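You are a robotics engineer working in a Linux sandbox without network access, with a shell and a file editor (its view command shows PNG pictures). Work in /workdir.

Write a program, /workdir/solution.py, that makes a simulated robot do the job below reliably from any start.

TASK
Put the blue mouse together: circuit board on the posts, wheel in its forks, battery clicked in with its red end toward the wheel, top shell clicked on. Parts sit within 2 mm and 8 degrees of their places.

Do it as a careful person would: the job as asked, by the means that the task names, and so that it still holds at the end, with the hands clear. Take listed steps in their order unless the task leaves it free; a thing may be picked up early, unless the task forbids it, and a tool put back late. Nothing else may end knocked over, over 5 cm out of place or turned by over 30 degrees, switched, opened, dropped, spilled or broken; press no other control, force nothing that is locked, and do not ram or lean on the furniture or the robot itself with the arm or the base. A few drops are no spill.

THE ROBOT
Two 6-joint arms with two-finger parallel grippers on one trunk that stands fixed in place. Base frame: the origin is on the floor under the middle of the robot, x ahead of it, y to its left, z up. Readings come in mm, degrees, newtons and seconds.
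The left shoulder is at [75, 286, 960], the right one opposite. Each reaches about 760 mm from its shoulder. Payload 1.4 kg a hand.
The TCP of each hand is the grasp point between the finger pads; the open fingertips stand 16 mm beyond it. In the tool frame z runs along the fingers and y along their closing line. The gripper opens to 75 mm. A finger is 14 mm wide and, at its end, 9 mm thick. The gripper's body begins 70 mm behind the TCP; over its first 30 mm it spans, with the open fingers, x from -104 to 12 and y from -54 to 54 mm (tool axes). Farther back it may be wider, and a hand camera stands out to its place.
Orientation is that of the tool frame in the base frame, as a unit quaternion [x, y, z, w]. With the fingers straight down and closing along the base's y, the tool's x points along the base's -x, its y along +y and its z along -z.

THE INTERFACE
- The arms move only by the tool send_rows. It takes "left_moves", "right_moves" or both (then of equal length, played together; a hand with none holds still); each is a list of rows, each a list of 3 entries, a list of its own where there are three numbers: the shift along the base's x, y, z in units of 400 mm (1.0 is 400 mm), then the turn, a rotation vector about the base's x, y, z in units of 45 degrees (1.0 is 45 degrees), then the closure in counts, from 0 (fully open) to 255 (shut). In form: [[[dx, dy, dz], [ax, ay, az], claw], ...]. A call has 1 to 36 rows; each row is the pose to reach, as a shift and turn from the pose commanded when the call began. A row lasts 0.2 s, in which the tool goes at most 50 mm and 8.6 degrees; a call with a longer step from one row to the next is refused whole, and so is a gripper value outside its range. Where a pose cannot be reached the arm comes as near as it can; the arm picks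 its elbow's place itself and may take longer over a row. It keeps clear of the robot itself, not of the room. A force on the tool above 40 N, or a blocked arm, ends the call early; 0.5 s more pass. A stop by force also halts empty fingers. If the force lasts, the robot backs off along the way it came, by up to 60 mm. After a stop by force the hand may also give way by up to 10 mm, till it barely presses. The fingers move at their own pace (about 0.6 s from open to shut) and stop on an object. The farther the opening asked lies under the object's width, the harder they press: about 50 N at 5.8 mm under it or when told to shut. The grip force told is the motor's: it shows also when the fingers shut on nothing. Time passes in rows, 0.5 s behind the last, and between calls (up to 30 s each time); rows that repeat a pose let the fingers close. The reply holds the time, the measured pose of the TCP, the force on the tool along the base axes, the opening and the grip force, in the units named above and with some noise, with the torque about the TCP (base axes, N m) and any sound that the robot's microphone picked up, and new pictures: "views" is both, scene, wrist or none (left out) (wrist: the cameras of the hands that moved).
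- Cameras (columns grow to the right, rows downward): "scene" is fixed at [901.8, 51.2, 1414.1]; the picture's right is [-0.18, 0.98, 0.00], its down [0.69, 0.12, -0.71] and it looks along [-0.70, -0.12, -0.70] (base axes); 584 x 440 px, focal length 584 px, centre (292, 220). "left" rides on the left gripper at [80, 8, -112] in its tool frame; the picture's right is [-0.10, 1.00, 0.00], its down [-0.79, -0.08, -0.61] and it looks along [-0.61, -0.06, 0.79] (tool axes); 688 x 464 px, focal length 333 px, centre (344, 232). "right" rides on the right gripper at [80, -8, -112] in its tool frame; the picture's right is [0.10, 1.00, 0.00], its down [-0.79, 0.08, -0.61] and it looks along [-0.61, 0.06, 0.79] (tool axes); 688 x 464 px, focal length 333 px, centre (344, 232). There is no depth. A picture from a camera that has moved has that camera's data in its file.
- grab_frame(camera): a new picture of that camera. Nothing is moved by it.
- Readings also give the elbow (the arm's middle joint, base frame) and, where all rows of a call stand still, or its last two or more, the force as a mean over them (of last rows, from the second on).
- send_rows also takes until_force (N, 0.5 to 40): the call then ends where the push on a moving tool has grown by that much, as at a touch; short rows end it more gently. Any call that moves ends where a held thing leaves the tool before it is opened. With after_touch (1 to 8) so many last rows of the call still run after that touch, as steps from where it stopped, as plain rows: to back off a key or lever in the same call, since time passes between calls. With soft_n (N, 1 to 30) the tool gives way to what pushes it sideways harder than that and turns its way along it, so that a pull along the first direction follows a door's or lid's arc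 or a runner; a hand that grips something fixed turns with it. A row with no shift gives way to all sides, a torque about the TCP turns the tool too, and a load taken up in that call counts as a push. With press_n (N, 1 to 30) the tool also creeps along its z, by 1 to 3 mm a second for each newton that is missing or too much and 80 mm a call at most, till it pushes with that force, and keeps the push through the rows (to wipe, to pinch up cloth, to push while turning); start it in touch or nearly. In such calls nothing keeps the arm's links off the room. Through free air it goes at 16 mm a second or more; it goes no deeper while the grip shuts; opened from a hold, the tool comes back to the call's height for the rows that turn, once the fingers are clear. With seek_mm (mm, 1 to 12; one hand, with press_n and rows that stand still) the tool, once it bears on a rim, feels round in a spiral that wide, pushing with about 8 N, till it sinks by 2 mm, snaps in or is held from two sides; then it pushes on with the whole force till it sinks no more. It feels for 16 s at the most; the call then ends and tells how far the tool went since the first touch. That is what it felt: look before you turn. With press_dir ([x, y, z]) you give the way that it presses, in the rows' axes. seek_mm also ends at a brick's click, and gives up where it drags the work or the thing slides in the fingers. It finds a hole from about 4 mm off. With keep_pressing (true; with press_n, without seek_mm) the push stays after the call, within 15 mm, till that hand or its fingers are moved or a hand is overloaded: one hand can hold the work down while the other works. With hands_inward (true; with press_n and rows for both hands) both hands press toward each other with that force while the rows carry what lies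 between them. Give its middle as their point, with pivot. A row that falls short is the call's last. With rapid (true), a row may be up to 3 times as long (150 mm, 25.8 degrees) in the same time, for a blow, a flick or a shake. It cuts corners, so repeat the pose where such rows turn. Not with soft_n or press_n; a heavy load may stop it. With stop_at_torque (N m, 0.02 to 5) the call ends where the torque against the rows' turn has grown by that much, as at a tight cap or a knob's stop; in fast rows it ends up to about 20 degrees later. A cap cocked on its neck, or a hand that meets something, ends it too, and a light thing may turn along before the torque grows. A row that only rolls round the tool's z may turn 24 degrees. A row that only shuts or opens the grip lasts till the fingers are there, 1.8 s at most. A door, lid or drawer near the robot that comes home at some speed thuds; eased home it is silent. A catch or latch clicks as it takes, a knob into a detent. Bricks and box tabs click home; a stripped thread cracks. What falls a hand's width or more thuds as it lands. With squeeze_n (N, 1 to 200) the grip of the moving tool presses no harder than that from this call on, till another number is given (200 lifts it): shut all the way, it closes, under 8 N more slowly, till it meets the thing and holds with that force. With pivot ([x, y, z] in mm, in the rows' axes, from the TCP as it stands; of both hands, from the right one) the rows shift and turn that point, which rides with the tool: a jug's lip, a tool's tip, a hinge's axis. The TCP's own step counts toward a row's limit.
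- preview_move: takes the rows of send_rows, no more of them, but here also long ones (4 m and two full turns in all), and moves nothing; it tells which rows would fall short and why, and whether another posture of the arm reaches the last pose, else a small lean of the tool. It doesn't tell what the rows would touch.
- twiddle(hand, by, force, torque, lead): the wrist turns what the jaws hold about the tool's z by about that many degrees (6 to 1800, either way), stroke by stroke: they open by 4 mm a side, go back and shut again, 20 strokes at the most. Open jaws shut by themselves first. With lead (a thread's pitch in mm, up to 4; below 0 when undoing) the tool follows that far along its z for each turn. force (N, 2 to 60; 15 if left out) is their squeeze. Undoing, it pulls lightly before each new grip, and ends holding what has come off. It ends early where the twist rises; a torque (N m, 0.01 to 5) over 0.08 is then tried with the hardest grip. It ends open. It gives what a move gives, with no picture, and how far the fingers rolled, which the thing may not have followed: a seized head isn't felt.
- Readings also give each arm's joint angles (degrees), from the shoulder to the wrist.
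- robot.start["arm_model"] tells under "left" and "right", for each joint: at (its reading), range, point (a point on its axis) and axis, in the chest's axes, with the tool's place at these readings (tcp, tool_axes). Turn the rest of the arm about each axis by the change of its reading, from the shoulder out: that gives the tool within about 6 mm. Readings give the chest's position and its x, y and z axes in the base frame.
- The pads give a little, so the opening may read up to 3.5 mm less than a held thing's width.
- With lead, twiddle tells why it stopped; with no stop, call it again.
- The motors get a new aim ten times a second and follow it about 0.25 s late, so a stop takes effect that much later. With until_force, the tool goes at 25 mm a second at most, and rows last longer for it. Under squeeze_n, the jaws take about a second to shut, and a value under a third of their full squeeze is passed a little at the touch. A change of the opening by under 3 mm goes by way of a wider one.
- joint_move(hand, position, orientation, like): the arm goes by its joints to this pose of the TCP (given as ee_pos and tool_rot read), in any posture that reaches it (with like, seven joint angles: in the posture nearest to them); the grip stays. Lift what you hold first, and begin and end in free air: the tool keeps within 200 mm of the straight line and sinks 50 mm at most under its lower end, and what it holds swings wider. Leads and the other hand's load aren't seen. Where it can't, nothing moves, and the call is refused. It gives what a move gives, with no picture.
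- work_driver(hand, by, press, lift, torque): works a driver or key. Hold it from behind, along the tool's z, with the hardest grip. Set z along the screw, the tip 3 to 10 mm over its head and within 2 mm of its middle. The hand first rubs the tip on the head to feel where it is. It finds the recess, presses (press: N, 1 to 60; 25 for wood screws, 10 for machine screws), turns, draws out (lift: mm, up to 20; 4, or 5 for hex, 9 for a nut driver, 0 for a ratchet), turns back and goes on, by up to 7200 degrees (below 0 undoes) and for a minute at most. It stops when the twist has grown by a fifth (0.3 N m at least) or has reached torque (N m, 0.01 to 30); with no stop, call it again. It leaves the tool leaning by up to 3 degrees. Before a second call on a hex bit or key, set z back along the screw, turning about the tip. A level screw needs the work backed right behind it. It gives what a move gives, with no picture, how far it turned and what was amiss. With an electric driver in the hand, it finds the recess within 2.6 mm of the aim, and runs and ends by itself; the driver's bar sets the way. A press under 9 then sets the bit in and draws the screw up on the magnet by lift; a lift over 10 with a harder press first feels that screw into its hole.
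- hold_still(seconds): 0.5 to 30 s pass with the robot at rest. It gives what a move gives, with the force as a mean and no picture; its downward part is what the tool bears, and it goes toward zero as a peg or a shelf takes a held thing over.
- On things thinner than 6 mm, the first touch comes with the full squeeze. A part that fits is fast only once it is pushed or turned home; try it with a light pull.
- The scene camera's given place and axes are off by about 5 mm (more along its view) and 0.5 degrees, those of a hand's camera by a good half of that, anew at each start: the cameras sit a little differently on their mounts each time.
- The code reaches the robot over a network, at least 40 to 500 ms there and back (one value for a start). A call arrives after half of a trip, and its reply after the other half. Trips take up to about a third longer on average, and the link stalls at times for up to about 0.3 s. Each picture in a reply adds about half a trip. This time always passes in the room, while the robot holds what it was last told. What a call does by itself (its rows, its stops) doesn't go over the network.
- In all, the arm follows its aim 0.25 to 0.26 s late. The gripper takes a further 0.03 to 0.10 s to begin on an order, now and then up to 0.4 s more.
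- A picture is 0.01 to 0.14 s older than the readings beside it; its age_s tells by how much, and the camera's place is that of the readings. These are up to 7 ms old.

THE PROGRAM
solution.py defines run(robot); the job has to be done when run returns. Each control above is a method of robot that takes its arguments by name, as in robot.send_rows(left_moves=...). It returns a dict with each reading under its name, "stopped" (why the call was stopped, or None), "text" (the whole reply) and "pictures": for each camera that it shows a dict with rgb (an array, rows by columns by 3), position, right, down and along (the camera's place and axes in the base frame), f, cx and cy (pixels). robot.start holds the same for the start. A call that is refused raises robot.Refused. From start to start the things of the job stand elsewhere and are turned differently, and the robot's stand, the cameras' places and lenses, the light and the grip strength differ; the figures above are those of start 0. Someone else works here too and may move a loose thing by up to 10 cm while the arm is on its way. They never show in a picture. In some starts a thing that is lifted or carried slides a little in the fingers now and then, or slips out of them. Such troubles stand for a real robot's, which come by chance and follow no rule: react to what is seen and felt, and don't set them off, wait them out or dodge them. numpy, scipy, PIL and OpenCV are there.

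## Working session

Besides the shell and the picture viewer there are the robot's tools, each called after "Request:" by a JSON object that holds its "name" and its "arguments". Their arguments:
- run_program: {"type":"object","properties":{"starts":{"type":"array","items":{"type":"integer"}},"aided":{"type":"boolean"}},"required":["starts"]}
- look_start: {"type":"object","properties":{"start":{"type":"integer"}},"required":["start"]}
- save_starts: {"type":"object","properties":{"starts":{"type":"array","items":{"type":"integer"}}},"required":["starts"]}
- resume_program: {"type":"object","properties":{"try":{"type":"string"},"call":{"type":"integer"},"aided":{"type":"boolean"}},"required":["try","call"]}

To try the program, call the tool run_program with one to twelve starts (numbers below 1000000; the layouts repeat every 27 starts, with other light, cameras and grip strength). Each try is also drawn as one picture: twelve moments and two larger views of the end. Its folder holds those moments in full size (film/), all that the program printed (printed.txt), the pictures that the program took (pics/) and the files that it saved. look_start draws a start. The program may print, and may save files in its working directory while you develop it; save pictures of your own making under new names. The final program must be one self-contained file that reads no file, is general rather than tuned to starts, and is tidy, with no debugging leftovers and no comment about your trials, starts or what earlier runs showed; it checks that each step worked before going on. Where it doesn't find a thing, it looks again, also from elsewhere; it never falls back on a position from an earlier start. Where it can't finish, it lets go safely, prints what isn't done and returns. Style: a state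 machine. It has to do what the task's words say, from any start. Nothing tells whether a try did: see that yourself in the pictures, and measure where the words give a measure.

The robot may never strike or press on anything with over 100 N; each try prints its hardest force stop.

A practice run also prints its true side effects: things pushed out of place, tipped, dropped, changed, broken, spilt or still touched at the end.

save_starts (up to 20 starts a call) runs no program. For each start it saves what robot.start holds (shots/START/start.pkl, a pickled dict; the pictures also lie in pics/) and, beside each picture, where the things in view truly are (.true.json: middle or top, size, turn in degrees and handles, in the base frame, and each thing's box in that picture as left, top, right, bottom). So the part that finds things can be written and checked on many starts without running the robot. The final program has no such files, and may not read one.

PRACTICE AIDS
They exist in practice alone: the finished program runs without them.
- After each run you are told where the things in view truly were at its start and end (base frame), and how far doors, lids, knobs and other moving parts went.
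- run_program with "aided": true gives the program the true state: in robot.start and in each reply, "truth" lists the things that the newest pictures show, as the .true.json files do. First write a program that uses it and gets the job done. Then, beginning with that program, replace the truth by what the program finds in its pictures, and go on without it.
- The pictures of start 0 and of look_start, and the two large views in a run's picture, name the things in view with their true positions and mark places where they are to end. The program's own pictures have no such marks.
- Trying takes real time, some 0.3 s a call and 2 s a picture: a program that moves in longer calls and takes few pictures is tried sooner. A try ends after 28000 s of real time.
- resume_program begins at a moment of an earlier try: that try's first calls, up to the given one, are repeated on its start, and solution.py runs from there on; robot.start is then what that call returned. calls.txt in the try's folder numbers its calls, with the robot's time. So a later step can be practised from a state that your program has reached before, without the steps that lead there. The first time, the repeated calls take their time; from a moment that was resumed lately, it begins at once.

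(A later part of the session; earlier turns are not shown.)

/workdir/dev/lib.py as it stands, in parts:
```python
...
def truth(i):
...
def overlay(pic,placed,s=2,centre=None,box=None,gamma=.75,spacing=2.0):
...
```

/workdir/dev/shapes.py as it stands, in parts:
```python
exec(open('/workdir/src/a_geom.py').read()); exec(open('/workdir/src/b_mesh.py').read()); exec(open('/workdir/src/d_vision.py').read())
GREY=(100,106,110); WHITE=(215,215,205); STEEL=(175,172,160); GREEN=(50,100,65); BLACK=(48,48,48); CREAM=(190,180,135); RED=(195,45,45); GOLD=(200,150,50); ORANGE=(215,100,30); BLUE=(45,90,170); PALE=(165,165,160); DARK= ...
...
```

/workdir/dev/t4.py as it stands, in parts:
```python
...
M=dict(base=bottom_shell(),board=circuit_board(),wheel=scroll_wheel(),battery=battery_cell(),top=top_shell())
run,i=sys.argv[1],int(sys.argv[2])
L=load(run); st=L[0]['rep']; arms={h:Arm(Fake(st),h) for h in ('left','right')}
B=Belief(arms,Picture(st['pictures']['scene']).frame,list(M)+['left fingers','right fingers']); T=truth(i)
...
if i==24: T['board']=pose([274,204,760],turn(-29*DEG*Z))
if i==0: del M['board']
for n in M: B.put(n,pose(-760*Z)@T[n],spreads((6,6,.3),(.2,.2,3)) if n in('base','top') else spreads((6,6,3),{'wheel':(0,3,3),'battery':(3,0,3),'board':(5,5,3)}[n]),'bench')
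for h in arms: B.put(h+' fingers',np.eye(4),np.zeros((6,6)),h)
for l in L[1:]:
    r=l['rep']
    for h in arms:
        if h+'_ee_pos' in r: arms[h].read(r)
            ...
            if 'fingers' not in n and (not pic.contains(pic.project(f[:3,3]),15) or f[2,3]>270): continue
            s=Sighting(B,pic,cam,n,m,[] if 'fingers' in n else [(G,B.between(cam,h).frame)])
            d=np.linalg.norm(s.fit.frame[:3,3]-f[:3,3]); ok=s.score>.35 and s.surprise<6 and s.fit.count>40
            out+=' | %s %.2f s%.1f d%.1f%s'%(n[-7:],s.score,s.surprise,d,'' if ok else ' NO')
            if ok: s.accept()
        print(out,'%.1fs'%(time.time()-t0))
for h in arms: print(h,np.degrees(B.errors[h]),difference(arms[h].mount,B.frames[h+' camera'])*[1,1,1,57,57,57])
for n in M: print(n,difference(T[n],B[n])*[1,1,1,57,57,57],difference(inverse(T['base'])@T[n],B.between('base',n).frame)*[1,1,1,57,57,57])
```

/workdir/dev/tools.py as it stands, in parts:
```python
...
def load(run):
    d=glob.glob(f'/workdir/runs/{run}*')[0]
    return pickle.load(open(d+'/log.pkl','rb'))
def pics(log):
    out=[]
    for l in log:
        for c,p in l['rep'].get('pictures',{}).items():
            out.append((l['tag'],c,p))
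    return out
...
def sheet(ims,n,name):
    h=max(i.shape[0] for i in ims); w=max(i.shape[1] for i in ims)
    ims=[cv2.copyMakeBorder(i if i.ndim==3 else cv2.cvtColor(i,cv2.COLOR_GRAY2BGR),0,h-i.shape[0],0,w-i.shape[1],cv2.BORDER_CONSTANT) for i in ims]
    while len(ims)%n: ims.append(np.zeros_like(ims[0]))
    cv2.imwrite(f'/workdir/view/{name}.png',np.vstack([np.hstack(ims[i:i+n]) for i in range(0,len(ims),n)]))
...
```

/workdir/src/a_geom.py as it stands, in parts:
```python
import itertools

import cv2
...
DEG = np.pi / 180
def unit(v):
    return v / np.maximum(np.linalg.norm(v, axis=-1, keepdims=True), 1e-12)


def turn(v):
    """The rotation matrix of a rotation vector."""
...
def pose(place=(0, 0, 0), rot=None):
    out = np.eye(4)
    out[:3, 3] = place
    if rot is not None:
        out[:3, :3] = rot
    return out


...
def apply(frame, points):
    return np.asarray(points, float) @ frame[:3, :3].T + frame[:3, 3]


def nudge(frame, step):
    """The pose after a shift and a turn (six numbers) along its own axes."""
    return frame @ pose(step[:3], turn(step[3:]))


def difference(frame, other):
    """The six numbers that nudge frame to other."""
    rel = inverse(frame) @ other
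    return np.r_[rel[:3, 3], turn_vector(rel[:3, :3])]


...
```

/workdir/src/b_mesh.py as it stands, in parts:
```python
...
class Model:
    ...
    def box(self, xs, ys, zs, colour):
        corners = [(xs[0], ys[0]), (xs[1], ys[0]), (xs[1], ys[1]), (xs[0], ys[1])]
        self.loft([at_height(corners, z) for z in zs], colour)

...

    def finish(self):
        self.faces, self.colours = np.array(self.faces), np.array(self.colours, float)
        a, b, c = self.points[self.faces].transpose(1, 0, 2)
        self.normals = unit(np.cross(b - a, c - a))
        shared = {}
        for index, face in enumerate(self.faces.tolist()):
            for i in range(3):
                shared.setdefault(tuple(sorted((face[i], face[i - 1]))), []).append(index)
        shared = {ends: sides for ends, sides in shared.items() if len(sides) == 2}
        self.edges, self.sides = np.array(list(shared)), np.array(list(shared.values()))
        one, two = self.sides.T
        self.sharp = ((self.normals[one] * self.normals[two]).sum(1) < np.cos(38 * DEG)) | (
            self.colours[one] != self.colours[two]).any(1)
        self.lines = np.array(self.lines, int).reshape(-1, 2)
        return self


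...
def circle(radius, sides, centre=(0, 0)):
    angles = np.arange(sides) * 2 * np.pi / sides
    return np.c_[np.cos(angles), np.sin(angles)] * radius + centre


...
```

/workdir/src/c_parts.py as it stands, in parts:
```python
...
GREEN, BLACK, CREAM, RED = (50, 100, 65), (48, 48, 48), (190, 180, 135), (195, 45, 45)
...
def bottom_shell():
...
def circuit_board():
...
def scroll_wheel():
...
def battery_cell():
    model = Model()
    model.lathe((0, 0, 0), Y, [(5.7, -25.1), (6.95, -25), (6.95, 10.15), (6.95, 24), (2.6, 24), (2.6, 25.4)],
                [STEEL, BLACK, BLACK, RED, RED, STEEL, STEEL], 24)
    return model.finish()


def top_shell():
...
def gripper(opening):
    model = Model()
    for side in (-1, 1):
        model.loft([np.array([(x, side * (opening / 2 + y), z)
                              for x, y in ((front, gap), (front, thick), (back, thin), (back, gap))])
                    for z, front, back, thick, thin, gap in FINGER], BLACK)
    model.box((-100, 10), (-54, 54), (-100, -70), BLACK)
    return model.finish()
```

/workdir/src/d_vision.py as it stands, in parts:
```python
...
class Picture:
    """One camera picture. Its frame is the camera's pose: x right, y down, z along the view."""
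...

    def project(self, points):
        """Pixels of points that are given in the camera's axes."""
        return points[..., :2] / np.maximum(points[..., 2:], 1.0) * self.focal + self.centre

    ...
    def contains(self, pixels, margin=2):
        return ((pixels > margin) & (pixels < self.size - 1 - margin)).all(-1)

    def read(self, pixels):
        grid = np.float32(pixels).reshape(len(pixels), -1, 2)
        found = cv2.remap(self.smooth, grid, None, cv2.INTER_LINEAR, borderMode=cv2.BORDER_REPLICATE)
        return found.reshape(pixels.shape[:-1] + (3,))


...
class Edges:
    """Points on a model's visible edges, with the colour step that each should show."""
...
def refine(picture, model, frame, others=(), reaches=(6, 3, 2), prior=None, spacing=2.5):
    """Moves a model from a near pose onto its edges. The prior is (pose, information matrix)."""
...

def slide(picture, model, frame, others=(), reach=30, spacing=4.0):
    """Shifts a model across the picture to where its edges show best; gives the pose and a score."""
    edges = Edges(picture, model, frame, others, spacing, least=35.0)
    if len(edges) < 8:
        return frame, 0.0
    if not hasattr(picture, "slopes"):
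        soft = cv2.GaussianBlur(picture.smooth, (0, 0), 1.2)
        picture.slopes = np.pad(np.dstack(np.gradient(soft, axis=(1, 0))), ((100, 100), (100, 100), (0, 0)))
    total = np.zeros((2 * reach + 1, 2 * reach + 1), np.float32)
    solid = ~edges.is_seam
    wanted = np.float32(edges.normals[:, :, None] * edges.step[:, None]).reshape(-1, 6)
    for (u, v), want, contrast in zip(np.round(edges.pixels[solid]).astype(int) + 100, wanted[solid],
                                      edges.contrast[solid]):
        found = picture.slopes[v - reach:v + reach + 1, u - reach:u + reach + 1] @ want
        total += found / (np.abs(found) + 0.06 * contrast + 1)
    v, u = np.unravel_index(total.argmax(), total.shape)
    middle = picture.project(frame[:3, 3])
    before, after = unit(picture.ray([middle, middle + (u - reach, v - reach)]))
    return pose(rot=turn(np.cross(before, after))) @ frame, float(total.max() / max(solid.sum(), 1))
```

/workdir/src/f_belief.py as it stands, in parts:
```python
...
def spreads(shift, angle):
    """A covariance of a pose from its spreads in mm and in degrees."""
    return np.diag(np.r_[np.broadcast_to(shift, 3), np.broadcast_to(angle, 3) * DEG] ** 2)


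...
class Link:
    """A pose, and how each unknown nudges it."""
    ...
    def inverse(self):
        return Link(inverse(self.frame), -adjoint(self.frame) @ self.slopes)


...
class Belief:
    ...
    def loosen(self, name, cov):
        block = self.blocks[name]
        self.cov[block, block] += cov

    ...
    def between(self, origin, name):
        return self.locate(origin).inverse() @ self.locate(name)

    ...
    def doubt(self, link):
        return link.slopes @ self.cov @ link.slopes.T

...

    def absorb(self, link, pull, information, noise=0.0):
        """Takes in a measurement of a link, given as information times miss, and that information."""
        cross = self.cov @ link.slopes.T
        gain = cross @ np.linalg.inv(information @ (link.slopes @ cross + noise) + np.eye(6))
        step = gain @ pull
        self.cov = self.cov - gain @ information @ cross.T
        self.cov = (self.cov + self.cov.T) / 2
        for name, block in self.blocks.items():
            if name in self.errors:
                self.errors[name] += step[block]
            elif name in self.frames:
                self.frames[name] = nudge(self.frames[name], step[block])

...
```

View /workdir/view/w.png

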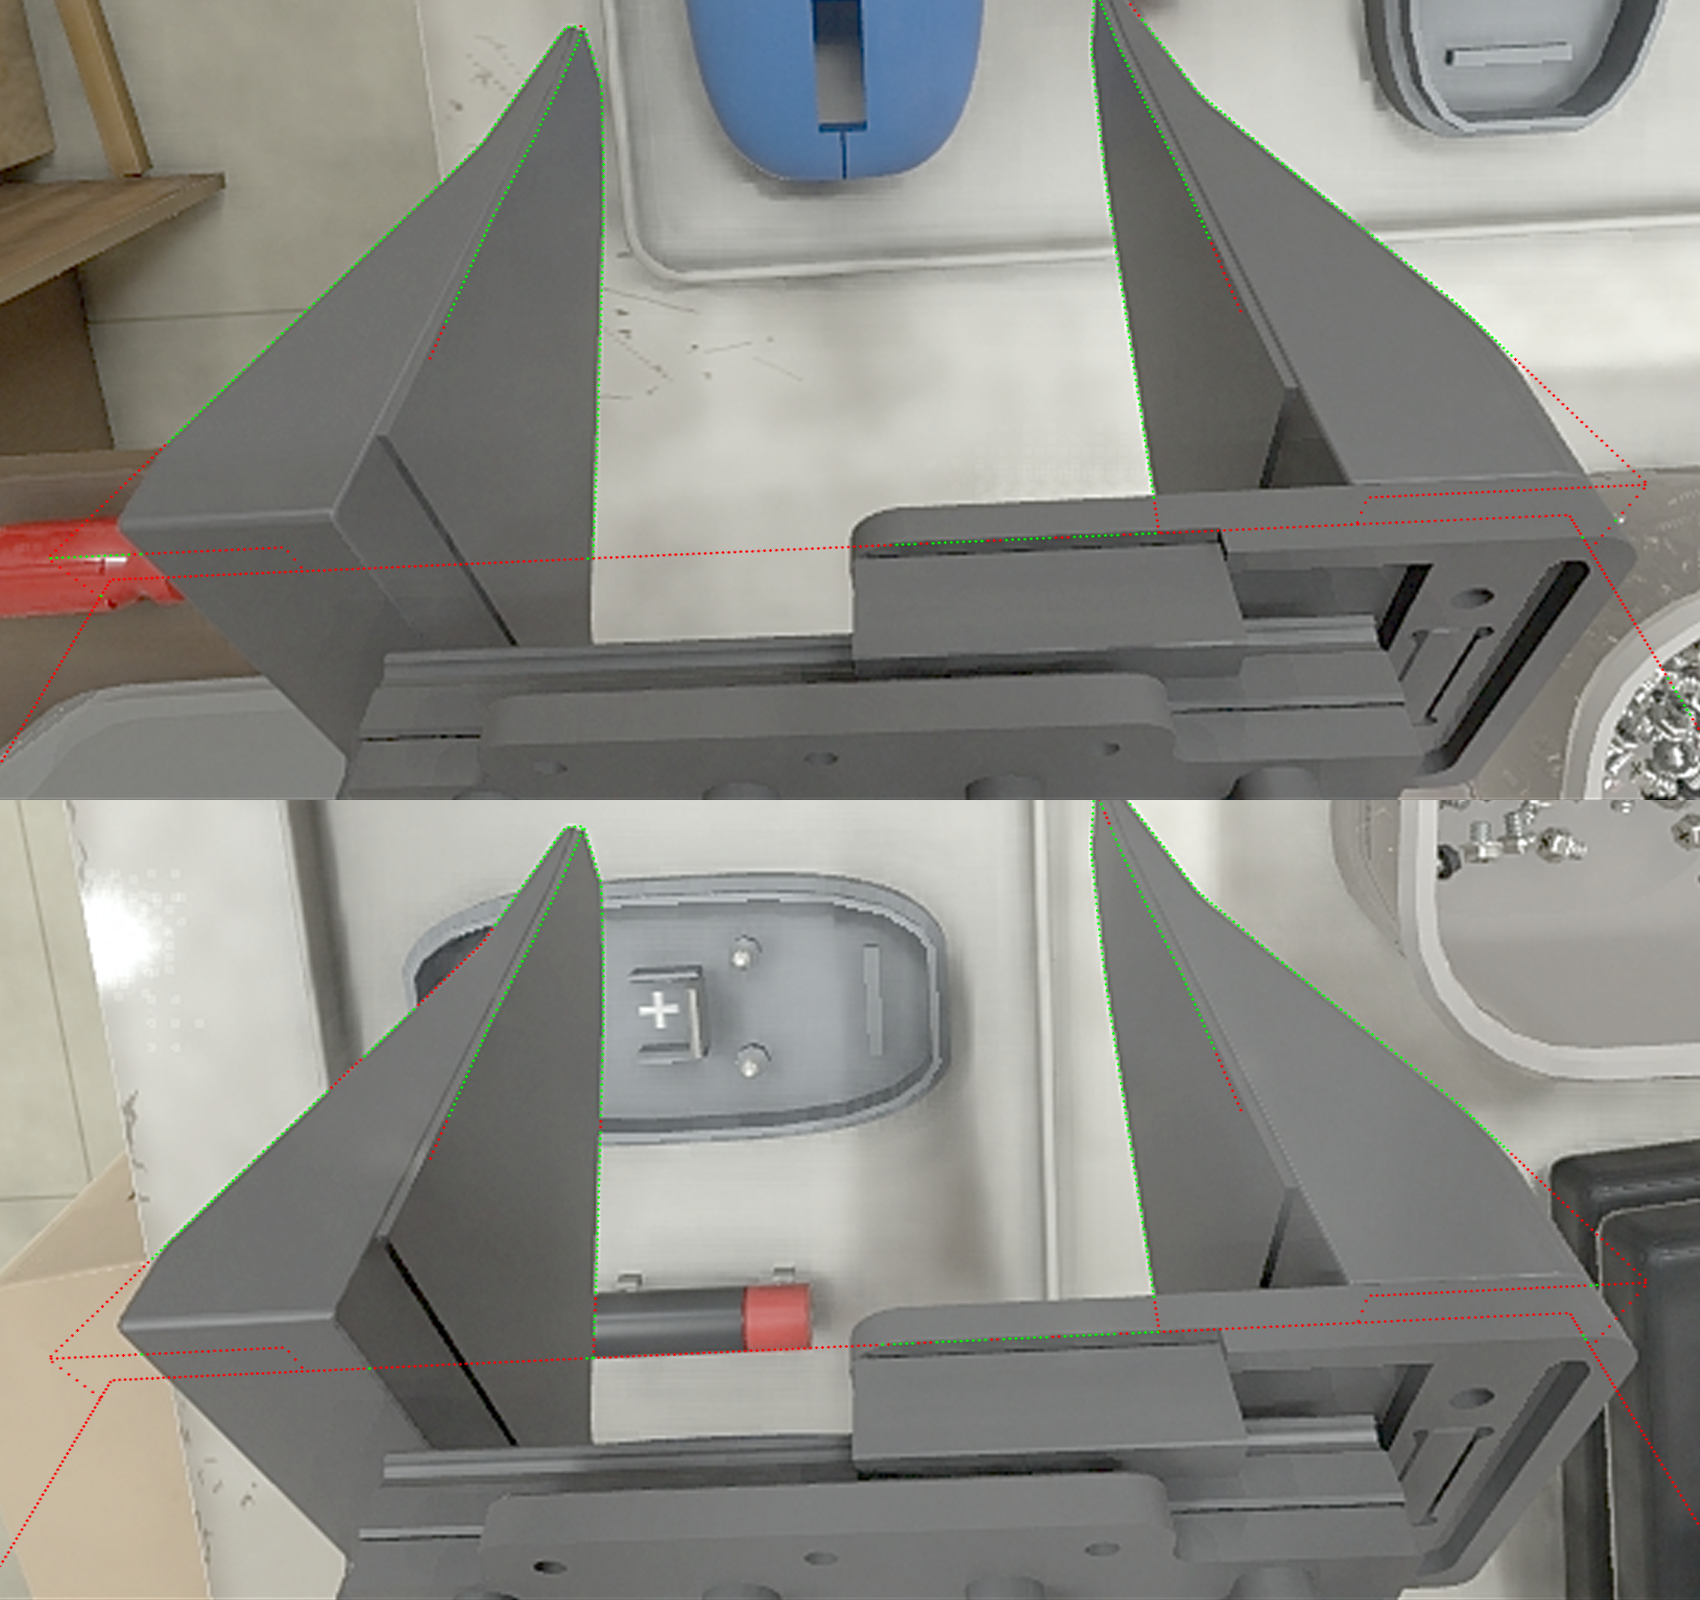

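```bash
cd /workdir; python - <<'E'
s=open('src/b_mesh.py').read()
s=s.replace('''    def finish(self):
''','''    def finish(self, exact=None):
        """Finds the edges. Points that are not exact only hide what lies behind them."""
''')
s=s.replace('''        shared = {ends: sides for ends, sides in shared.items() if len(sides) == 2}
''','''        shared = {ends: sides for ends, sides in shared.items()
                  if len(sides) == 2 and (exact is None or exact[list(ends)].all())}
''')
s=s.replace('''        self.lines = np.array(self.lines, int).reshape(-1, 2)
''','''        self.lines = np.array(self.lines, int).reshape(-1, 2)
        self.length = np.ptp(self.points, axis=0).max()
''')
open('src/b_mesh.py','w').write(s)
s=open('src/c_parts.py').read()
s=s.replace('''    model.box((-100, 10), (-54, 54), (-100, -70), BLACK)
    return model.finish()''','''    model.box((-100, 10), (-54, 54), (-100, -68), BLACK)
    return model.finish(exact=model.points[:, 2] > -50)''')
open('src/c_parts.py','w').write(s)
s=open('src/d_vision.py').read()
s=s.replace('''    def project(self, points):
        """Pixels''','''    @functools.cached_property
    def halved(self):
        small = copy.copy(self)
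        vars(small).pop("slopes", None)
        small.smooth = cv2.pyrDown(self.smooth)
        small.focal, small.centre, small.size = self.focal / 2, self.centre / 2, (self.size + 1) // 2
        return small

    @functools.cached_property
    def slopes(self):
        soft = cv2.GaussianBlur(self.smooth, (0, 0), 1.0)
        return np.pad(np.dstack(np.gradient(soft, axis=(1, 0))), ((100, 100), (100, 100), (0, 0)))

    def pyramid(self, pixels):
        """Ever finer copies of the picture, from one in which this span is at most 100 pixels."""
        return (self.halved.pyramid(pixels / 2) if pixels > 100 else []) + [self]

    def project(self, points):
        """Pixels''')
a=s.index('    if not hasattr(picture, "slopes")'); b=s.index("    total = np.zeros((2 * reach")
s=s[:a]+s[b:]
s=s.replace("reach=30, spacing=4.0)","reach=30, spacing=2.5)").replace("least=35.0","least=30.0")
open('src/d_vision.py','w').write(s)
s=open('src/a_geom.py').read()
s=s.replace("import itertools\n","import copy\nimport functools\nimport itertools\n")
open('src/a_geom.py','w').write(s)
s=open('src/f_belief.py').read()
a=s.index("    def absorb")
s=s[:a]+'''    def absorb(self, origin, name, frame, information, pull=0.0, noise=0.0):
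        """Takes in a measured pose of a thing in the origin's axes; pull is the data's slope there."""
        total = np.zeros(len(self.cov))
        for _ in range(3):
            link = self.between(origin, name)
            cross = self.cov @ link.slopes.T
            gain = cross @ np.linalg.inv(information @ (link.slopes @ cross + noise) + np.eye(6))
            step = gain @ (pull - information @ (difference(frame, link.frame) - link.slopes @ total)) - total
            total += step
            for key, block in self.blocks.items():
                if key in self.errors:
                    self.errors[key] += step[block]
                elif key in self.frames:
                    self.frames[key] = nudge(self.frames[key], step[block])
        self.cov = self.cov - gain @ information @ cross.T
        self.cov = (self.cov + self.cov.T) / 2


'''
open('src/f_belief.py','w').write(s)
E
cat > src/g_sight.py <<'E'
# ---------------------------------------------------------------- seeing things

FIT_NOISE = spreads(0.15, 0.25)
DEPTH_NOISE = 0.003


class Sighting:
    """The best fit of a thing's model in a picture, given what is believed plus some slack."""

    def __init__(self, belief, picture, camera, name, model, others=(), slack=0.0):
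        self.belief, self.picture, self.camera, self.name = belief, picture, camera, name
        self.model, self.others, self.slack = model, others, slack
        link = belief.between(camera, name)
        self.guess = link.frame
        along = np.r_[self.guess[:3, 3] @ self.guess[:3, :3], 0, 0, 0] * DEPTH_NOISE
        self.noise = FIT_NOISE + np.outer(along, along)
        self.doubt = belief.doubt(link) + self.noise + slack
        self.firmness = np.linalg.inv(self.doubt)
        self.fit, self.score, self.surprise = None, 0.0, 0.0

    def settle(self, frame, levels):
        for level in levels:
            fit = refine(level, self.model, frame, self.others, (4, 2) if level is levels[0] else (2.5, 2),
                         (self.guess, self.firmness))
            frame = fit.frame
        step = difference(self.guess, frame)
        surprise = float(np.sqrt(step @ self.firmness @ step))
        if self.fit is None or fit.score - 0.002 * surprise ** 2 > self.score - 0.002 * self.surprise ** 2:
            self.fit, self.score, self.surprise = fit, fit.score, surprise

    def nearby(self):
        self.settle(self.guess, [self.picture])
        return self

    def around(self, keep=2):
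        """Tries the shifts and turns that the doubt allows."""
        depth = max(self.guess[2, 3], 50)
        levels = self.picture.pyramid(self.model.length * self.picture.focal / depth)
        blur = np.sqrt(np.trace(self.doubt[:3, :3]) / 2) * levels[0].focal / depth
        count = min(int(np.sqrt(self.doubt[5, 5]) * 2.5 / (8 * DEG) + 0.5), 22)
        tries = [slide(levels[0], self.model, nudge(self.guess, np.r_[0, 0, 0, 0, 0, 8 * DEG * k]), self.others,
                       int(np.clip(3 * blur, 4, 60))) for k in range(-count, count + 1)]
        for frame, _ in sorted(tries, key=lambda found: -found[1])[:keep]:
            self.settle(frame, levels)
        return self

    def accept(self):
        self.belief.loosen(self.name, self.slack)
        pull = self.firmness @ difference(self.guess, self.fit.frame)
        self.belief.absorb(self.camera, self.name, self.fit.frame, self.fit.information, pull, self.noise)


E
cd dev; sed -i 's/B.between(cam,h).frame)\])$/B.between(cam,h).frame)]).nearby().around()/; s/ok=s.score>.35/ok=s.score>dict(base=.5,wheel=.3).get(n,.4)/' t4.py; python t4.py 005 11;  python t4.py 004 0
```

```text
    base_-100_25 | fingers 0.82 s2.2 d5.6 | base 0.26 s1.6 d17.9 NO | board 0.65 s1.3 d15.8 | wheel 0.52 s0.7 d2.9 | battery 0.65 s1.1 d6.1 | top 0.65 s1.4 d4.7 1.4s
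   base_-100_-25 | fingers 0.43 s0.4 d0.0 | base 0.75 s2.5 d9.6 | board 0.61 s3.0 d5.5 | wheel 0.53 s0.7 d0.5 | battery 0.58 s1.4 d1.5 | top 0.58 s2.0 d1.7 0.8s
      base_-50_0 | fingers 0.62 s0.3 d0.0 | base 0.66 s1.6 d2.7 | battery 0.56 s0.9 d0.7 | top 0.49 s1.2 d0.6 0.6s
      base_0_-25 | fingers 0.57 s0.4 d0.0 | base 0.66 s2.9 d6.0 | wheel 0.59 s2.5 d1.7 | battery 0.59 s1.2 d0.5 0.5s
       base_45_0 | fingers 0.56 s0.3 d0.1 | base 0.74 s2.9 d3.8 | wheel 0.53 s0.6 d0.5 | battery 0.49 s0.8 d0.3 | top 0.61 s0.6 d0.2 0.7s
      base_90_25 | fingers 0.81 s0.7 d0.2 | base 0.73 s2.6 d3.5 | board 0.66 s0.8 d0.7 | wheel 0.56 s0.4 d0.2 | battery 0.65 s0.9 d0.3 | top 0.55 s0.9 d0.6 0.6s
     base_90_-25 | fingers 0.63 s0.6 d0.1 | base 0.65 s1.4 d1.7 | board 0.60 s0.8 d0.6 | wheel 0.43 s0.4 d0.2 | battery 0.68 s1.5 d0.4 | top 0.58 s0.9 d0.5 0.6s
   board_-100_25 | fingers 0.68 s0.8 d0.2 | base 0.75 s3.1 d3.8 | board 0.45 s0.7 d0.4 | wheel 0.54 s0.3 d0.1 0.5s
  board_-100_-25 | fingers 0.33 s0.3 d0.0 NO | base 0.70 s2.1 d3.1 | board 0.54 s2.0 d1.0 | wheel 0.34 s0.6 d0.2 0.5s
     board_-50_0 | fingers 0.68 s0.7 d0.2 | base 0.69 s1.4 d1.6 | board 0.55 s1.5 d0.7 | wheel 0.39 s0.7 d0.3 | battery 0.00 s0.0 d0.0 NO 0.5s
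      board_0_25 | fingers 0.74 s0.7 d0.2 | base 0.64 s1.7 d2.2 | board 0.49 s1.1 d1.0 | wheel 0.55 s0.2 d0.0 | battery 0.00 s0.0 d0.0 NO 0.5s
      board_45_0 | fingers 0.65 s0.6 d0.1 | base 0.68 s2.1 d2.8 | board 0.62 s1.7 d0.9 | wheel 0.42 s0.5 d0.2 | battery 0.76 s0.4 d0.2 0.6s
     board_90_25 | fingers 0.69 s0.8 d0.3 | base 0.69 s1.9 d2.1 | board 0.54 s0.9 d0.3 | wheel 0.44 s0.4 d0.1 0.5s
   wheel_-100_25 | fingers 0.62 s0.8 d0.2 | base 0.69 s1.7 d2.1 | board 0.55 s0.4 d0.2 | wheel 0.49 s0.3 d0.1 | battery 0.66 s0.7 d0.4 0.5s
  wheel_-100_-25 | fingers 0.39 s0.2 d0.0 NO | base 0.70 s1.6 d2.2 | board 0.62 s1.3 d0.8 | wheel 0.36 s0.3 d0.1 | battery 0.55 s1.4 d0.5 0.5s
     wheel_-50_0 | fingers 0.69 s0.7 d0.2 | base 0.71 s0.8 d1.2 | board 0.57 s1.5 d1.1 | wheel 0.48 s0.7 d0.2 | battery 0.00 s0.0 d0.0 NO | top 0.52 s0.5 d0.3 0.5s
      wheel_0_25 | fingers 0.72 s0.8 d0.3 | base 0.73 s1.7 d2.1 | board 0.59 s0.5 d0.4 | wheel 0.54 s0.3 d0.1 | battery 0.54 s0.2 d0.0 | top 0.00 s0.0 d0.0 NO 0.5s
     wheel_0_-25 | fingers 0.58 s0.5 d0.1 | base 0.67 s0.6 d1.2 | board 0.64 s2.0 d0.9 | wheel 0.40 s0.5 d0.3 0.4s
      wheel_45_0 | fingers 0.56 s0.6 d0.2 | base 0.73 s1.7 d2.0 | board 0.67 s0.8 d0.5 | wheel 0.56 s0.3 d0.1 | battery 0.68 s0.5 d0.3 | top 0.71 s0.4 d0.1 0.8s
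     wheel_90_25 | fingers 0.77 s0.8 d0.2 | base 0.70 s1.8 d1.9 | board 0.57 s0.8 d0.4 | wheel 0.46 s0.3 d0.1 | battery 0.52 s0.8 d0.3 0.6s
    wheel_90_-25 | fingers 0.55 s0.5 d0.2 | base 0.68 s2.2 d2.3 | board 0.64 s1.4 d0.8 | wheel 0.54 s0.3 d0.1 0.6s
     top_-100_25 | fingers 0.62 s0.7 d0.3 | base 0.79 s2.2 d2.3 | battery 0.48 s0.4 d0.2 | top 0.51 s0.8 d0.2 0.6s
    top_-100_-25 | fingers 0.64 s0.5 d0.1 | base 0.74 s1.8 d1.8 | battery 0.56 s0.5 d0.4 | top 0.60 s0.8 d0.4 0.6s
       top_-50_0 | fingers 0.57 s0.5 d0.1 | battery 0.53 s2.4 d4.7 | top 0.51 s1.7 d0.3 0.3s
       top_0_-25 | fingers 0.21 s0.2 d0.0 NO | battery 0.68 s2.1 d2.8 | top 0.59 s1.0 d0.4 0.3s
        top_45_0 | fingers 0.54 s0.3 d0.1 | battery 0.56 s2.0 d3.2 | top 0.64 s1.4 d1.0 0.3s
       top_90_25 | fingers 0.77 s0.8 d0.3 | base 0.75 s1.6 d1.9 | battery 0.56 s0.7 d0.6 | top 0.58 s0.6 d0.3 0.5s
      top_90_-25 | fingers 0.67 s0.6 d0.1 | base 0.75 s1.6 d2.2 | wheel 0.44 s0.6 d0.4 | battery 0.63 s1.0 d0.3 | top 0.45 s0.8 d0.5 0.7s
left [-0.5  -0.36 -0.46  3.26  0.74  1.85 -0.02  1.03  0.82  0.23  0.16  0.06 -0.02 -0.09 -0.21  0.31] [ 1.71 -3.9   2.95  0.13  0.05 -0.41]
right [0. 0. 0. 0. 0. 0. 0. 0. 0. 0. 0. 0. 0. 0. 0. 0.] [ 0. -0. -0.  0.  0.  0.]
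base [-16.34   2.99   2.77   0.01  -0.09   0.43] [0. 0. 0. 0. 0. 0.]
board [-13.84   6.37   2.62  -1.45  -0.32   0.83] [-0.11 -2.13 -1.98 -1.41 -0.14  0.44]
wheel [-16.55   2.8    2.14  -0.    -0.12   0.42] [ 0.07  0.34 -0.52 -0.01 -0.03 -0.01]
battery [-16.75   3.42   2.04  -0.01   0.02   0.45] [-0.39 -0.1  -0.85 -0.01  0.11  0.02]
top [-16.3    3.9    2.17  -0.08   0.02   0.43] [ 0.05 -0.11 -0.81 -0.09  0.11  0.  ]
           base0 | fingers 0.48 s0.8 d1.4 | base 0.63 s1.4 d9.3 | wheel 0.44 s1.0 d4.8 | battery 0.54 s0.8 d2.5 | top 0.43 s0.8 d1.0 1.2s
         base-45 | fingers 0.75 s0.3 d0.0 | base 0.71 s2.2 d2.7 | battery 0.54 s1.3 d0.6 | top 0.45 s1.0 d0.7 0.6s
         base-70 | fingers 0.64 s0.6 d0.1 | base 0.68 s2.1 d2.3 | battery 0.57 s0.7 d0.3 | top 0.47 s0.3 d0.2 0.5s
           base0 | fingers 0.49 s0.4 d0.1 | base 0.64 s1.0 d1.6 | wheel 0.44 s0.4 d0.6 | battery 0.51 s0.4 d0.2 | top 0.44 s0.7 d0.5 0.5s
          base45 | fingers 0.65 s0.5 d0.1 | base 0.56 s2.1 d2.9 | wheel 0.41 s0.9 d1.0 | battery 0.41 s1.7 d0.6 | top 0.34 s1.5 d0.9 NO 0.5s
          base90 | fingers 0.76 s0.4 d0.1 | base 0.60 s2.8 d3.9 | wheel 0.37 s0.5 d0.3 | battery 0.43 s1.7 d0.6 0.5s
         base135 | fingers 0.63 s0.4 d0.1 | base 0.58 s2.3 d2.6 | wheel 0.34 s0.6 d0.3 | battery 0.44 s2.0 d0.8 0.4s
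        wheel135 | fingers 0.66 s0.6 d0.1 | base 0.57 s2.2 d2.8 | wheel 0.29 s0.4 d0.2 NO 0.4s
         wheel45 | fingers 0.68 s0.6 d0.2 | base 0.59 s1.7 d2.9 | wheel 0.29 s1.0 d0.5 NO | battery 0.35 s1.0 d0.7 NO 0.5s
        wheel-45 | fingers 0.63 s0.5 d0.1 | base 0.59 s1.7 d2.9 | wheel 0.41 s2.1 d1.0 | battery 0.46 s0.7 d0.5 0.5s
        board-45 | fingers 0.31 s0.2 d0.1 NO | battery 0.55 s3.3 d6.5 | top 0.51 s2.0 d0.3 0.2s
         board45 | fingers 0.33 s0.4 d0.1 NO | battery 0.51 s1.0 d1.0 | top 0.47 s1.5 d0.4 0.2s
        board135 | fingers 0.38 s0.4 d0.1 NO | battery 0.04 s1.5 d1.2 NO | top 0.02 s0.5 d0.5 NO 0.3s
      battery135 | fingers 0.74 s0.7 d0.2 | base 0.65 s1.6 d2.6 | wheel 0.35 s0.7 d0.6 | battery 0.41 s1.8 d0.8 | top 0.56 s2.7 d1.6 0.5s
       battery45 | fingers 0.50 s0.6 d0.2 | base 0.66 s1.9 d2.3 | wheel 0.40 s0.4 d0.4 | battery 0.44 s1.0 d0.7 | top 0.29 s0.5 d0.2 NO 0.6s
      battery-45 | fingers 0.52 s0.6 d0.1 | battery 0.66 s3.1 d5.0 | top 0.38 s0.6 d0.2 NO 0.3s
          top-45 | fingers 0.37 s0.6 d0.1 NO | battery 0.51 s2.3 d3.2 | top 0.57 s1.6 d0.5 0.2s
           top45 | fingers 0.66 s0.7 d0.2 | base 0.69 s1.3 d1.7 | wheel 0.41 s0.8 d0.7 | battery 0.45 s0.9 d0.5 | top 0.44 s0.6 d0.1 0.5s
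          top135 | fingers 0.82 s0.8 d0.2 | battery 0.48 s1.2 d1.9 | top 0.49 s2.1 d0.5 0.2s
left [0. 0. 0. 0. 0. 0. 0. 0. 0. 0. 0. 0. 0. 0. 0. 0.] [-0.  0. -0.  0.  0.  0.]
right [-1.35 -0.93 -2.12  4.42 -0.38  3.44  0.39 -0.16  0.04 -0.   -0.23 -0.02 -0.03  0.05  0.05 -0.12] [-1.23 -0.09  0.35  0.07 -0.02 -0.15]
base [-1.24 -0.87  9.2  -0.05 -0.14 -1.03] [0. 0. 0. 0. 0. 0.]
wheel [-0.69  0.88  8.17 -0.04 -0.02 -0.92] [-0.08  0.47 -0.83  0.01  0.12  0.12]
battery [-1.66 -2.16  8.44 -0.54  0.01 -1.1 ] [-0.4  -0.01 -0.94 -0.5   0.15 -0.06]
top [-1.4  -2.96  8.85 -0.22 -0.   -1.07] [-0.14  0.34 -0.69 -0.18  0.14 -0.04]
```

```bash
cd /workdir/dev; python - <<'E'
from lib import *
L=load('005'); P={t:Picture(p) for t,c,p in pics(L)}; pic=P['base_-100_25']; m=bottom_shell()
f=inverse(pic.frame)@truth(11)['base']; lv=pic.pyramid(116*333/f[2,3]); print(len(lv),f[:3,3])
f1,sc=slide(lv[0],m,f,reach=15); ims=[overlay(pic,[(m,f1)],2,pic.project(f1[:3,3]),(500,560))]
for l in lv:
    r=refine(l,m,f1,(),(4,2) if l is lv[0] else (2.5,2),(f,np.linalg.inv(spreads(15,4)))); f1=r.frame; print(r.score,r.count,difference(f,f1)*[1,1,1,57,57,57])
    ims.append(overlay(pic,[(m,f1)],2,pic.project(f1[:3,3]),(500,560)))
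sheet(ims,4,'w')
E
```

```text
2 [ -5.73 -52.01 200.56]
0.44604739998324366 380 [ -0.37 -16.89   0.23  -4.25  -2.09  -1.62]
0.35206060365167346 775 [ -0.39 -17.07   0.55  -2.58  -3.37  -1.91]
```

View /workdir/view/w.png

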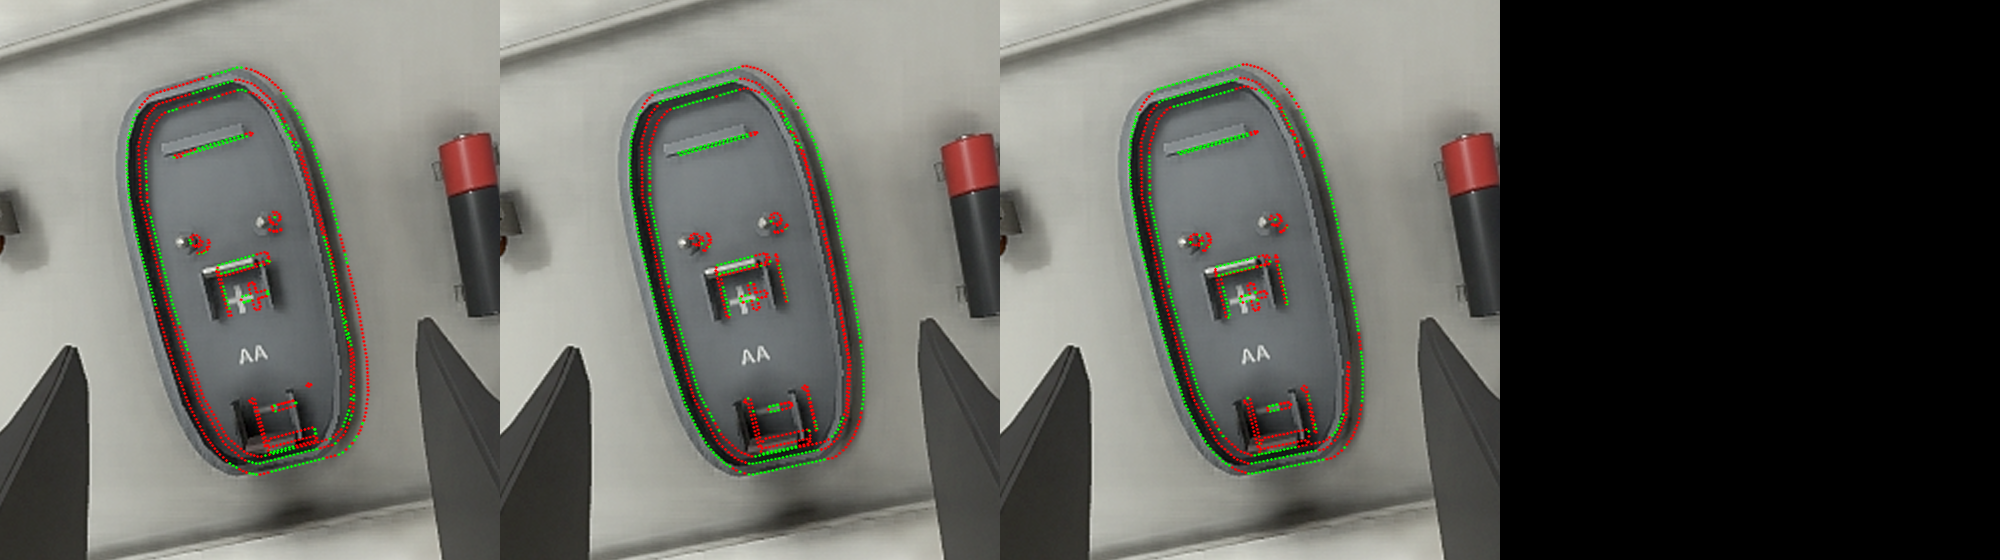

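```bash
cd /workdir; python - <<'E'
s=open('src/g_sight.py').read()
s=s.replace('''            self.settle(frame, levels)
        return self
''','''            self.settle(frame, levels)
        shifted = slide(self.picture, self.model, self.fit.frame, self.others, 10, least=10)[0]
        if np.linalg.norm(np.subtract(*self.picture.project(np.array([shifted, self.fit.frame])[:, :3, 3]))) > 1.5:
            self.settle(shifted, [self.picture])
        return self
''')
open('src/g_sight.py','w').write(s)
s=open('src/d_vision.py').read()
s=s.replace("reach=30, spacing=2.5)","reach=30, least=30.0)").replace("edges = Edges(picture, model, frame, others, spacing, least=30.0)","edges = Edges(picture, model, frame, others, least=least)")
open('src/d_vision.py','w').write(s)
s=open('dev/t4.py').read()
s=s.replace("            if ok: s.accept()\n","            if ok:\n                s.accept()\n                if 'fingers' not in n and s.fit.count>100: REF.append((run,l['tag'],n,pp,B.between(cam,n).frame,a.opening,B.between(cam,h).frame,s.score))\n").replace("run,i=sys","REF=[]\nrun,i=sys")
s+="pickle.dump(REF,open(f'ref{run}.pkl','wb'))\n"
s=s.replace("if i==0: del M['board']","if i==0: del M['board']\nif i in(5,24): M={'board':M['board']}\n").replace("for n in M: print(n,","if 'base' in M:\n  for n in M: print(n,").replace("for l in L[1:]:\n    r=l['rep']","for l in L[1:]:\n    r=l['rep']\n    if l['tag'].startswith('other'): r={k:v for k,v in r.items() if k!='pictures'}")
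open('dev/t4.py','w').write(s)
E
cd dev; python t4.py 005 11 | head -2;  python t4.py 004 0 | head -1;  python t4.py 006 24 | head -12; python t4.py 007 5
cat > bench.py <<'E'
from lib import *
import sys,time
M=dict(base=bottom_shell(),board=circuit_board(),wheel=scroll_wheel(),battery=battery_cell(),top=top_shell())
REF=[r for f in sorted(glob.glob('ref0*.pkl')) for r in pickle.load(open(f,'rb'))]
class FB:
    def __init__(s,f,c): s.f,s.c=f,c
    def between(s,a,b): return Link(s.f,None)
    def doubt(s,l): return s.c
rng=np.random.default_rng(0)
for name in sys.argv[2:]:
    res=[]; t0=time.time()
    for run,tag,n,pp,f,op,hf,sc in REF:
        if n!=name: continue
        pic=Picture(pp)
        if not pic.contains(pic.project(apply(f,M[n].points))).mean()>.85: continue
        ang={'wheel':(0,3,4),'battery':(3,0,4)}.get(n,(3,3,4))
        if sys.argv[1]=='wild': ang=(15,15,90) if n=='board' else (*ang[:2],90)
        C=spreads((10,10,7),ang); st=rng.normal(size=6)*np.sqrt(np.diag(C))
        g=nudge(nudge(f,st*[1,1,1,1,1,0]),st*[0,0,0,0,0,1])
        s=Sighting(FB(g,C),pic,'c',n,M[n],[(gripper(op),hf)]).around()
        d=difference(f,s.fit.frame); 
        if n=='wheel': d[3:]=np.cross(f[:3,0],s.fit.frame[:3,0])
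        if n=='battery': d[3:]=f[:3,1]-s.fit.frame[:3,1]
        e=np.linalg.norm(np.cross(s.fit.frame[:3,3]-f[:3,3],unit(f[:3,3])))
        ok=e<.8 and np.linalg.norm(d[3:])<.12
        res.append((ok,s.score,sc,np.linalg.norm(d[:3]),np.linalg.norm(d[3:])/DEG))
        if not ok: print('  miss',run,tag,'%.2f vs %.2f'%(s.score,sc),d*[1,1,1,57,57,57],st*[1,1,1,57,57,57])
    r=np.array(res); g=r[:,0]>0; print(name,int(g.sum()),'of',len(r),'score',np.percentile(r[g,1],[0,10,50]),'err',np.percentile(r[g,3],[50,90]),'ang',np.percentile(r[g,4],[50,90]),'%.2fs'%((time.time()-t0)/len(r)))
E
python bench.py near base board wheel battery top
```

```text
    base_-100_25 | fingers 0.82 s2.2 d5.6 | base 0.53 s1.4 d14.4 | board 0.65 s1.1 d4.2 | wheel 0.52 s1.1 d4.8 | battery 0.65 s0.7 d3.3 | top 0.65 s1.0 d2.8 1.8s
   base_-100_-25 | fingers 0.43 s0.5 d0.0 | base 0.75 s4.4 d8.7 | board 0.62 s0.8 d0.5 | wheel 0.53 s0.6 d0.8 | battery 0.58 s1.0 d1.1 | top 0.59 s1.2 d0.8 0.9s
           base0 | fingers 0.48 s0.8 d1.4 | base 0.63 s1.4 d9.3 | wheel 0.44 s1.0 d4.8 | battery 0.54 s0.8 d2.5 | top 0.43 s0.8 d1.0 1.2s
   board_-110_20 | fingers 0.62 s1.5 d5.3 0.1s
  board_-110_-25 | fingers 0.40 s0.3 d0.0 0.1s
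   board_-70_-10 | fingers 0.75 s0.5 d0.1 0.1s
    board_-25_20 | fingers 0.86 s0.5 d0.1 | board 0.70 s1.7 d11.8 0.4s
   board_-25_-25 | fingers 0.67 s0.4 d0.0 | board 0.54 s1.8 d5.0 0.2s
    board_20_-10 | fingers 0.63 s0.2 d0.1 | board 0.74 s2.1 d2.8 0.2s
     board_60_20 | fingers 0.88 s0.4 d0.1 | board 0.72 s0.7 d1.8 0.2s
       fingerL_0 | fingers 0.87 s0.3 d0.1 0.1s
      fingerL_60 | fingers 0.82 s1.4 d0.6 0.1s
     fingerL_120 | fingers 0.84 s1.3 d0.6 0.1s
     fingerL_180 | fingers 0.75 s0.3 d0.1 0.1s
     fingerL_220 | fingers 0.76 s0.2 d0.0 0.1s
   board_-110_20 | fingers 0.70 s1.4 d4.5 | board 0.63 s1.1 d11.6 0.6s
  board_-110_-25 | fingers 0.37 s0.4 d0.1 NO | board 0.54 s1.5 d2.0 0.3s
   board_-70_-10 | fingers 0.57 s0.4 d0.0 | board 0.62 s2.2 d4.2 0.3s
    board_-25_20 | fingers 0.70 s0.4 d0.2 | board 0.61 s3.3 d5.3 0.3s
    board_20_-10 | fingers 0.70 s0.7 d0.3 | board 0.58 s4.0 d5.4 0.3s
     board_60_20 | fingers 0.62 s0.5 d0.2 | board 0.58 s2.4 d3.6 0.3s
    board_60_-25 | fingers 0.63 s0.6 d0.3 | board 0.61 s3.7 d5.4 0.3s
left [-0.73  0.79 -0.43  1.16  0.43 -2.9  -0.25  0.27  0.26  0.3   0.22  0.06 -0.13 -0.36 -0.51  0.06] [-0.04  2.42  3.33  0.16 -0.17 -0.  ]
right [0. 0. 0. 0. 0. 0. 0. 0. 0. 0. 0. 0. 0. 0. 0. 0.] [-0.  0.  0.  0.  0.  0.]
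  miss 004 base45 0.31 vs 0.56 [  1.05   6.27 -11.75   3.24  -0.83  -0.02] [ 9.03  0.94 -5.2  -2.75 -1.37  0.88]
  miss 004 battery45 0.49 vs 0.66 [ 0.42  0.53 -1.41  0.66 -2.91 -0.23] [-12.88   3.95   3.01   2.08  -3.53  -2.63]
  miss 005 base_-100_25 0.30 vs 0.53 [  3.64  -1.37   5.61  -4.39 -15.36   1.56] [15.83 13.2   4.43 -6.58  0.16  2.72]
  miss 005 base_-50_0 0.39 vs 0.66 [ 0.07  3.46 -0.56 -6.56  0.63 -1.26] [ 0.49 20.02  1.32 -1.89 -1.13 -4.34]
  miss 005 base_45_0 0.36 vs 0.74 [ 4.46  3.8  -9.47  2.92  1.75  1.6 ] [-2.87 15.74 -3.03 -2.2   0.75  4.1 ]
  miss 005 wheel_-100_25 0.40 vs 0.69 [  5.04  -2.31 -12.88  -1.19  -1.27  -0.62] [  3.19  -3.59 -13.31  -0.33  -2.4    4.3 ]
base 29 of 35 score [0.58 0.62 0.69] err [0.24 0.71] ang [0.33 0.47] 0.47s
  miss 005 wheel_-50_0 0.25 vs 0.57 [ -5.4    0.07 -13.58   1.77   1.84  -0.44] [ -2.21  -5.3  -20.55   0.35  -3.2   -3.99]
board 32 of 33 score [0.26 0.49 0.59] err [0.45 1.13] ang [0.31 0.77] 0.22s
  miss 005 board_0_25 0.40 vs 0.55 [-1.28 -2.64  8.55 -2.37 -0.21  2.19] [-13.38   3.61   9.05   0.    -5.04  -2.9 ]
  miss 005 wheel_90_25 0.48 vs 0.46 [-0.38 -2.58  0.    0.11  2.2   0.78] [-0.23  1.24  6.04  0.    2.4  -2.01]
wheel 24 of 26 score [0.35 0.38 0.47] err [1.56 3.98] ang [0.78 2.43] 0.11s
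battery 22 of 22 score [0.38 0.43 0.55] err [0.61 2.74] ang [0.69 4.31] 0.11s
  miss 004 board45 0.27 vs 0.47 [-5.95  0.22  9.37 -4.06  3.18 -1.47] [-14.62   8.5   12.95  -2.87  -0.3   -2.73]
top 20 of 21 score [0.44 0.45 0.52] err [0.24 0.46] ang [0.35 0.99] 0.18s
```

```bash
cd /workdir; python - <<'E'
s=open('src/g_sight.py').read()
a=s.index("    def settle"); b=s.index("    def accept")
s=s[:a]+'''    def settle(self, frame, levels, reaches=(4, 2)):
        """Refines a start from coarse to fine, and keeps the result if it is the best so far."""
        for level in levels:
            fit = refine(level, self.model, frame, self.others, reaches, (self.guess, self.firmness))
            frame, reaches = fit.frame, (2.5, 2)
        step = difference(self.guess, frame)
        surprise = float(np.sqrt(step @ self.firmness @ step))
        if self.fit is None or fit.score - 0.002 * surprise ** 2 > self.score - 0.002 * self.surprise ** 2:
            self.fit, self.score, self.surprise = fit, fit.score, surprise

    def nearby(self):
        self.settle(self.guess, [self.picture])
        return self

    def around(self):
        """Tries the shifts, turns and distances that the doubt allows."""
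        depth = max(self.guess[2, 3], 50)
        levels = self.picture.pyramid(self.model.length * self.picture.focal / depth)
        blur = np.sqrt(np.trace(self.doubt[:3, :3]) / 3)
        reach = int(np.clip(3.5 * blur * levels[0].focal / depth, 4, 60))

        def best_of(starts, keep):
            tries = [slide(levels[0], self.model, start, self.others, reach) for start in starts]
            return [frame for frame, _ in sorted(tries, key=lambda found: -found[1])[:keep]]

        count = min(int(np.sqrt(self.doubt[5, 5]) * 2.5 / (7 * DEG) + 0.5), 25)
        starts = best_of([self.guess @ pose(rot=turn(7 * DEG * k * Z)) for k in range(-count, count + 1)],
                         2 if count < 5 else 4)
        reach = 6
        if blur > 0.015 * depth:
            starts = best_of([pose(scale * start[:3, 3], start[:3, :3]) for start in starts
                              for scale in (0.945, 1, 1.055)], len(starts) + 1)
        slant = np.sqrt(self.doubt[3, 3] + self.doubt[4, 4])
        if slant > 12 * DEG:
            starts = best_of(starts + [start @ pose(rot=turn(np.r_[axis, 0])) for start in starts[:2]
                                       for axis in circle(22 * DEG, 8)], 4)
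        for start in starts:
            self.settle(start, levels, (5, 3, 2))
        shifted = slide(self.picture, self.model, self.fit.frame, self.others, 10, least=10)[0]
        self.settle(shifted, [self.picture], (5, 3, 2))
        return self

'''+s[b:]
open('src/g_sight.py','w').write(s)
E
cd dev; python bench.py near base board wheel battery top & python bench.py wild base board battery top > wild.txt; wait; cat wild.txt
```

```text
  miss 005 base_-100_25 0.36 vs 0.53 [ 1.41 -1.1   5.79 -3.64 -1.19  1.57] [15.83 13.2   4.43 -6.58  0.16  2.72]
base 34 of 35 score [0.56 0.61 0.69] err [0.23 0.67] ang [0.33 0.45] 0.97s
board 33 of 33 score [0.46 0.54 0.59] err [0.48 1.02] ang [0.33 0.75] 0.57s
  miss 005 wheel_90_25 0.48 vs 0.46 [-0.41 -2.58 -0.    0.11  2.28  0.97] [-0.23  1.24  6.04  0.    2.4  -2.01]
wheel 25 of 26 score [0.35 0.39 0.48] err [1.61 4.48] ang [0.72 2.41] 0.30s
battery 22 of 22 score [0.43 0.45 0.56] err [0.57 2.5 ] ang [0.63 1.88] 0.26s
  miss 004 board45 0.27 vs 0.47 [-5.94  0.22  9.36 -4.05  3.18 -1.45] [-14.62   8.5   12.95  -2.87  -0.3   -2.73]
top 20 of 21 score [0.44 0.44 0.52] err [0.25 0.48] ang [0.36 1.  ] 0.47s
base 35 of 35 score [0.53 0.59 0.69] err [0.21 0.67] ang [0.32 0.47] 3.18s
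  miss 005 base_-100_-25 0.17 vs 0.62 [   3.6     5.59   -1.56   24.64   58.59 -135.61] [  -0.07   -5.61   -6.07   45.75   -1.15 -180.56]
  miss 005 base_90_-25 0.27 vs 0.60 [  0.32 -10.09  -7.62 -25.45  31.23  93.23] [ -4.72 -10.05  -4.9  -21.98  17.97 142.42]
  miss 005 board_-100_25 0.16 vs 0.45 [  9.78  -4.38  -8.64 -12.19 -56.83   6.79] [ -12.56  -11.82  -12.38  -14.38  -46.35 -102.27]
  miss 005 board_-100_-25 0.19 vs 0.54 [ -0.56   0.17   0.83 -17.41  43.35  -2.54] [12.97 -3.46  5.98 -7.3  26.27 17.84]
  miss 005 board_0_25 0.27 vs 0.49 [  0.04  19.68   3.76  -0.52 -40.56 174.03] [10.66 -9.22  5.63 12.73 -9.96 14.62]
  miss 005 wheel_-100_25 0.22 vs 0.55 [ -0.67   0.59   8.42 -17.95 -10.1  -25.08] [ 27.56  10.41  -5.47 -19.96 -14.56  -1.94]
  miss 005 wheel_-100_-25 0.22 vs 0.62 [ -2.16   0.92  -6.05  19.29 -13.66  89.6 ] [  0.35  -7.44  -9.01  21.23   6.74 -33.54]
  miss 005 wheel_0_25 0.22 vs 0.59 [  -5.18    6.97   -8.79   -9.07  -35.89 -166.29] [ -6.4    7.32  -8.19 -21.4    9.55  67.54]
  miss 005 wheel_45_0 0.21 vs 0.67 [  0.92   2.52  -4.08  -2.45  85.68 150.71] [ 12.03   6.37   3.91 -56.29   3.89  -2.28]
  miss 006 fingerR_120 0.27 vs 0.54 [  2.92   3.8    2.96  -8.04  26.69 176.59] [ 14.63   2.78  -1.74 -21.27  -2.85  -1.78]
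  miss 007 board_60_-25 0.15 vs 0.61 [  3.26   5.21   1.78 -17.27 -24.41 122.6 ] [-14.39  21.19  -9.39  13.73 -16.73 103.04]
board 22 of 33 score [0.54 0.55 0.61] err [0.3  0.92] ang [0.31 0.54] 3.71s
  miss 004 battery135 0.31 vs 0.41 [  -0.32   -0.92   -0.24 -113.63   -1.99   -8.13] [ -0.64  -5.42   5.24   3.16   0.   179.03]
  miss 004 top45 0.27 vs 0.45 [ 5.02  2.42  0.1  -5.36 93.76 64.56] [  -8.92   11.72   -0.59    2.35   -0.   -173.53]
  miss 005 top_90_25 0.22 vs 0.56 [  0.02  14.69  -0.1    4.92 111.47  23.34] [ -1.03  14.49   4.38   1.1   -0.   162.42]
battery 19 of 22 score [0.42 0.44 0.56] err [0.71 3.13] ang [0.41 1.61] 1.40s
top 21 of 21 score [0.44 0.45 0.52] err [0.25 0.42] ang [0.32 0.94] 1.17s
```

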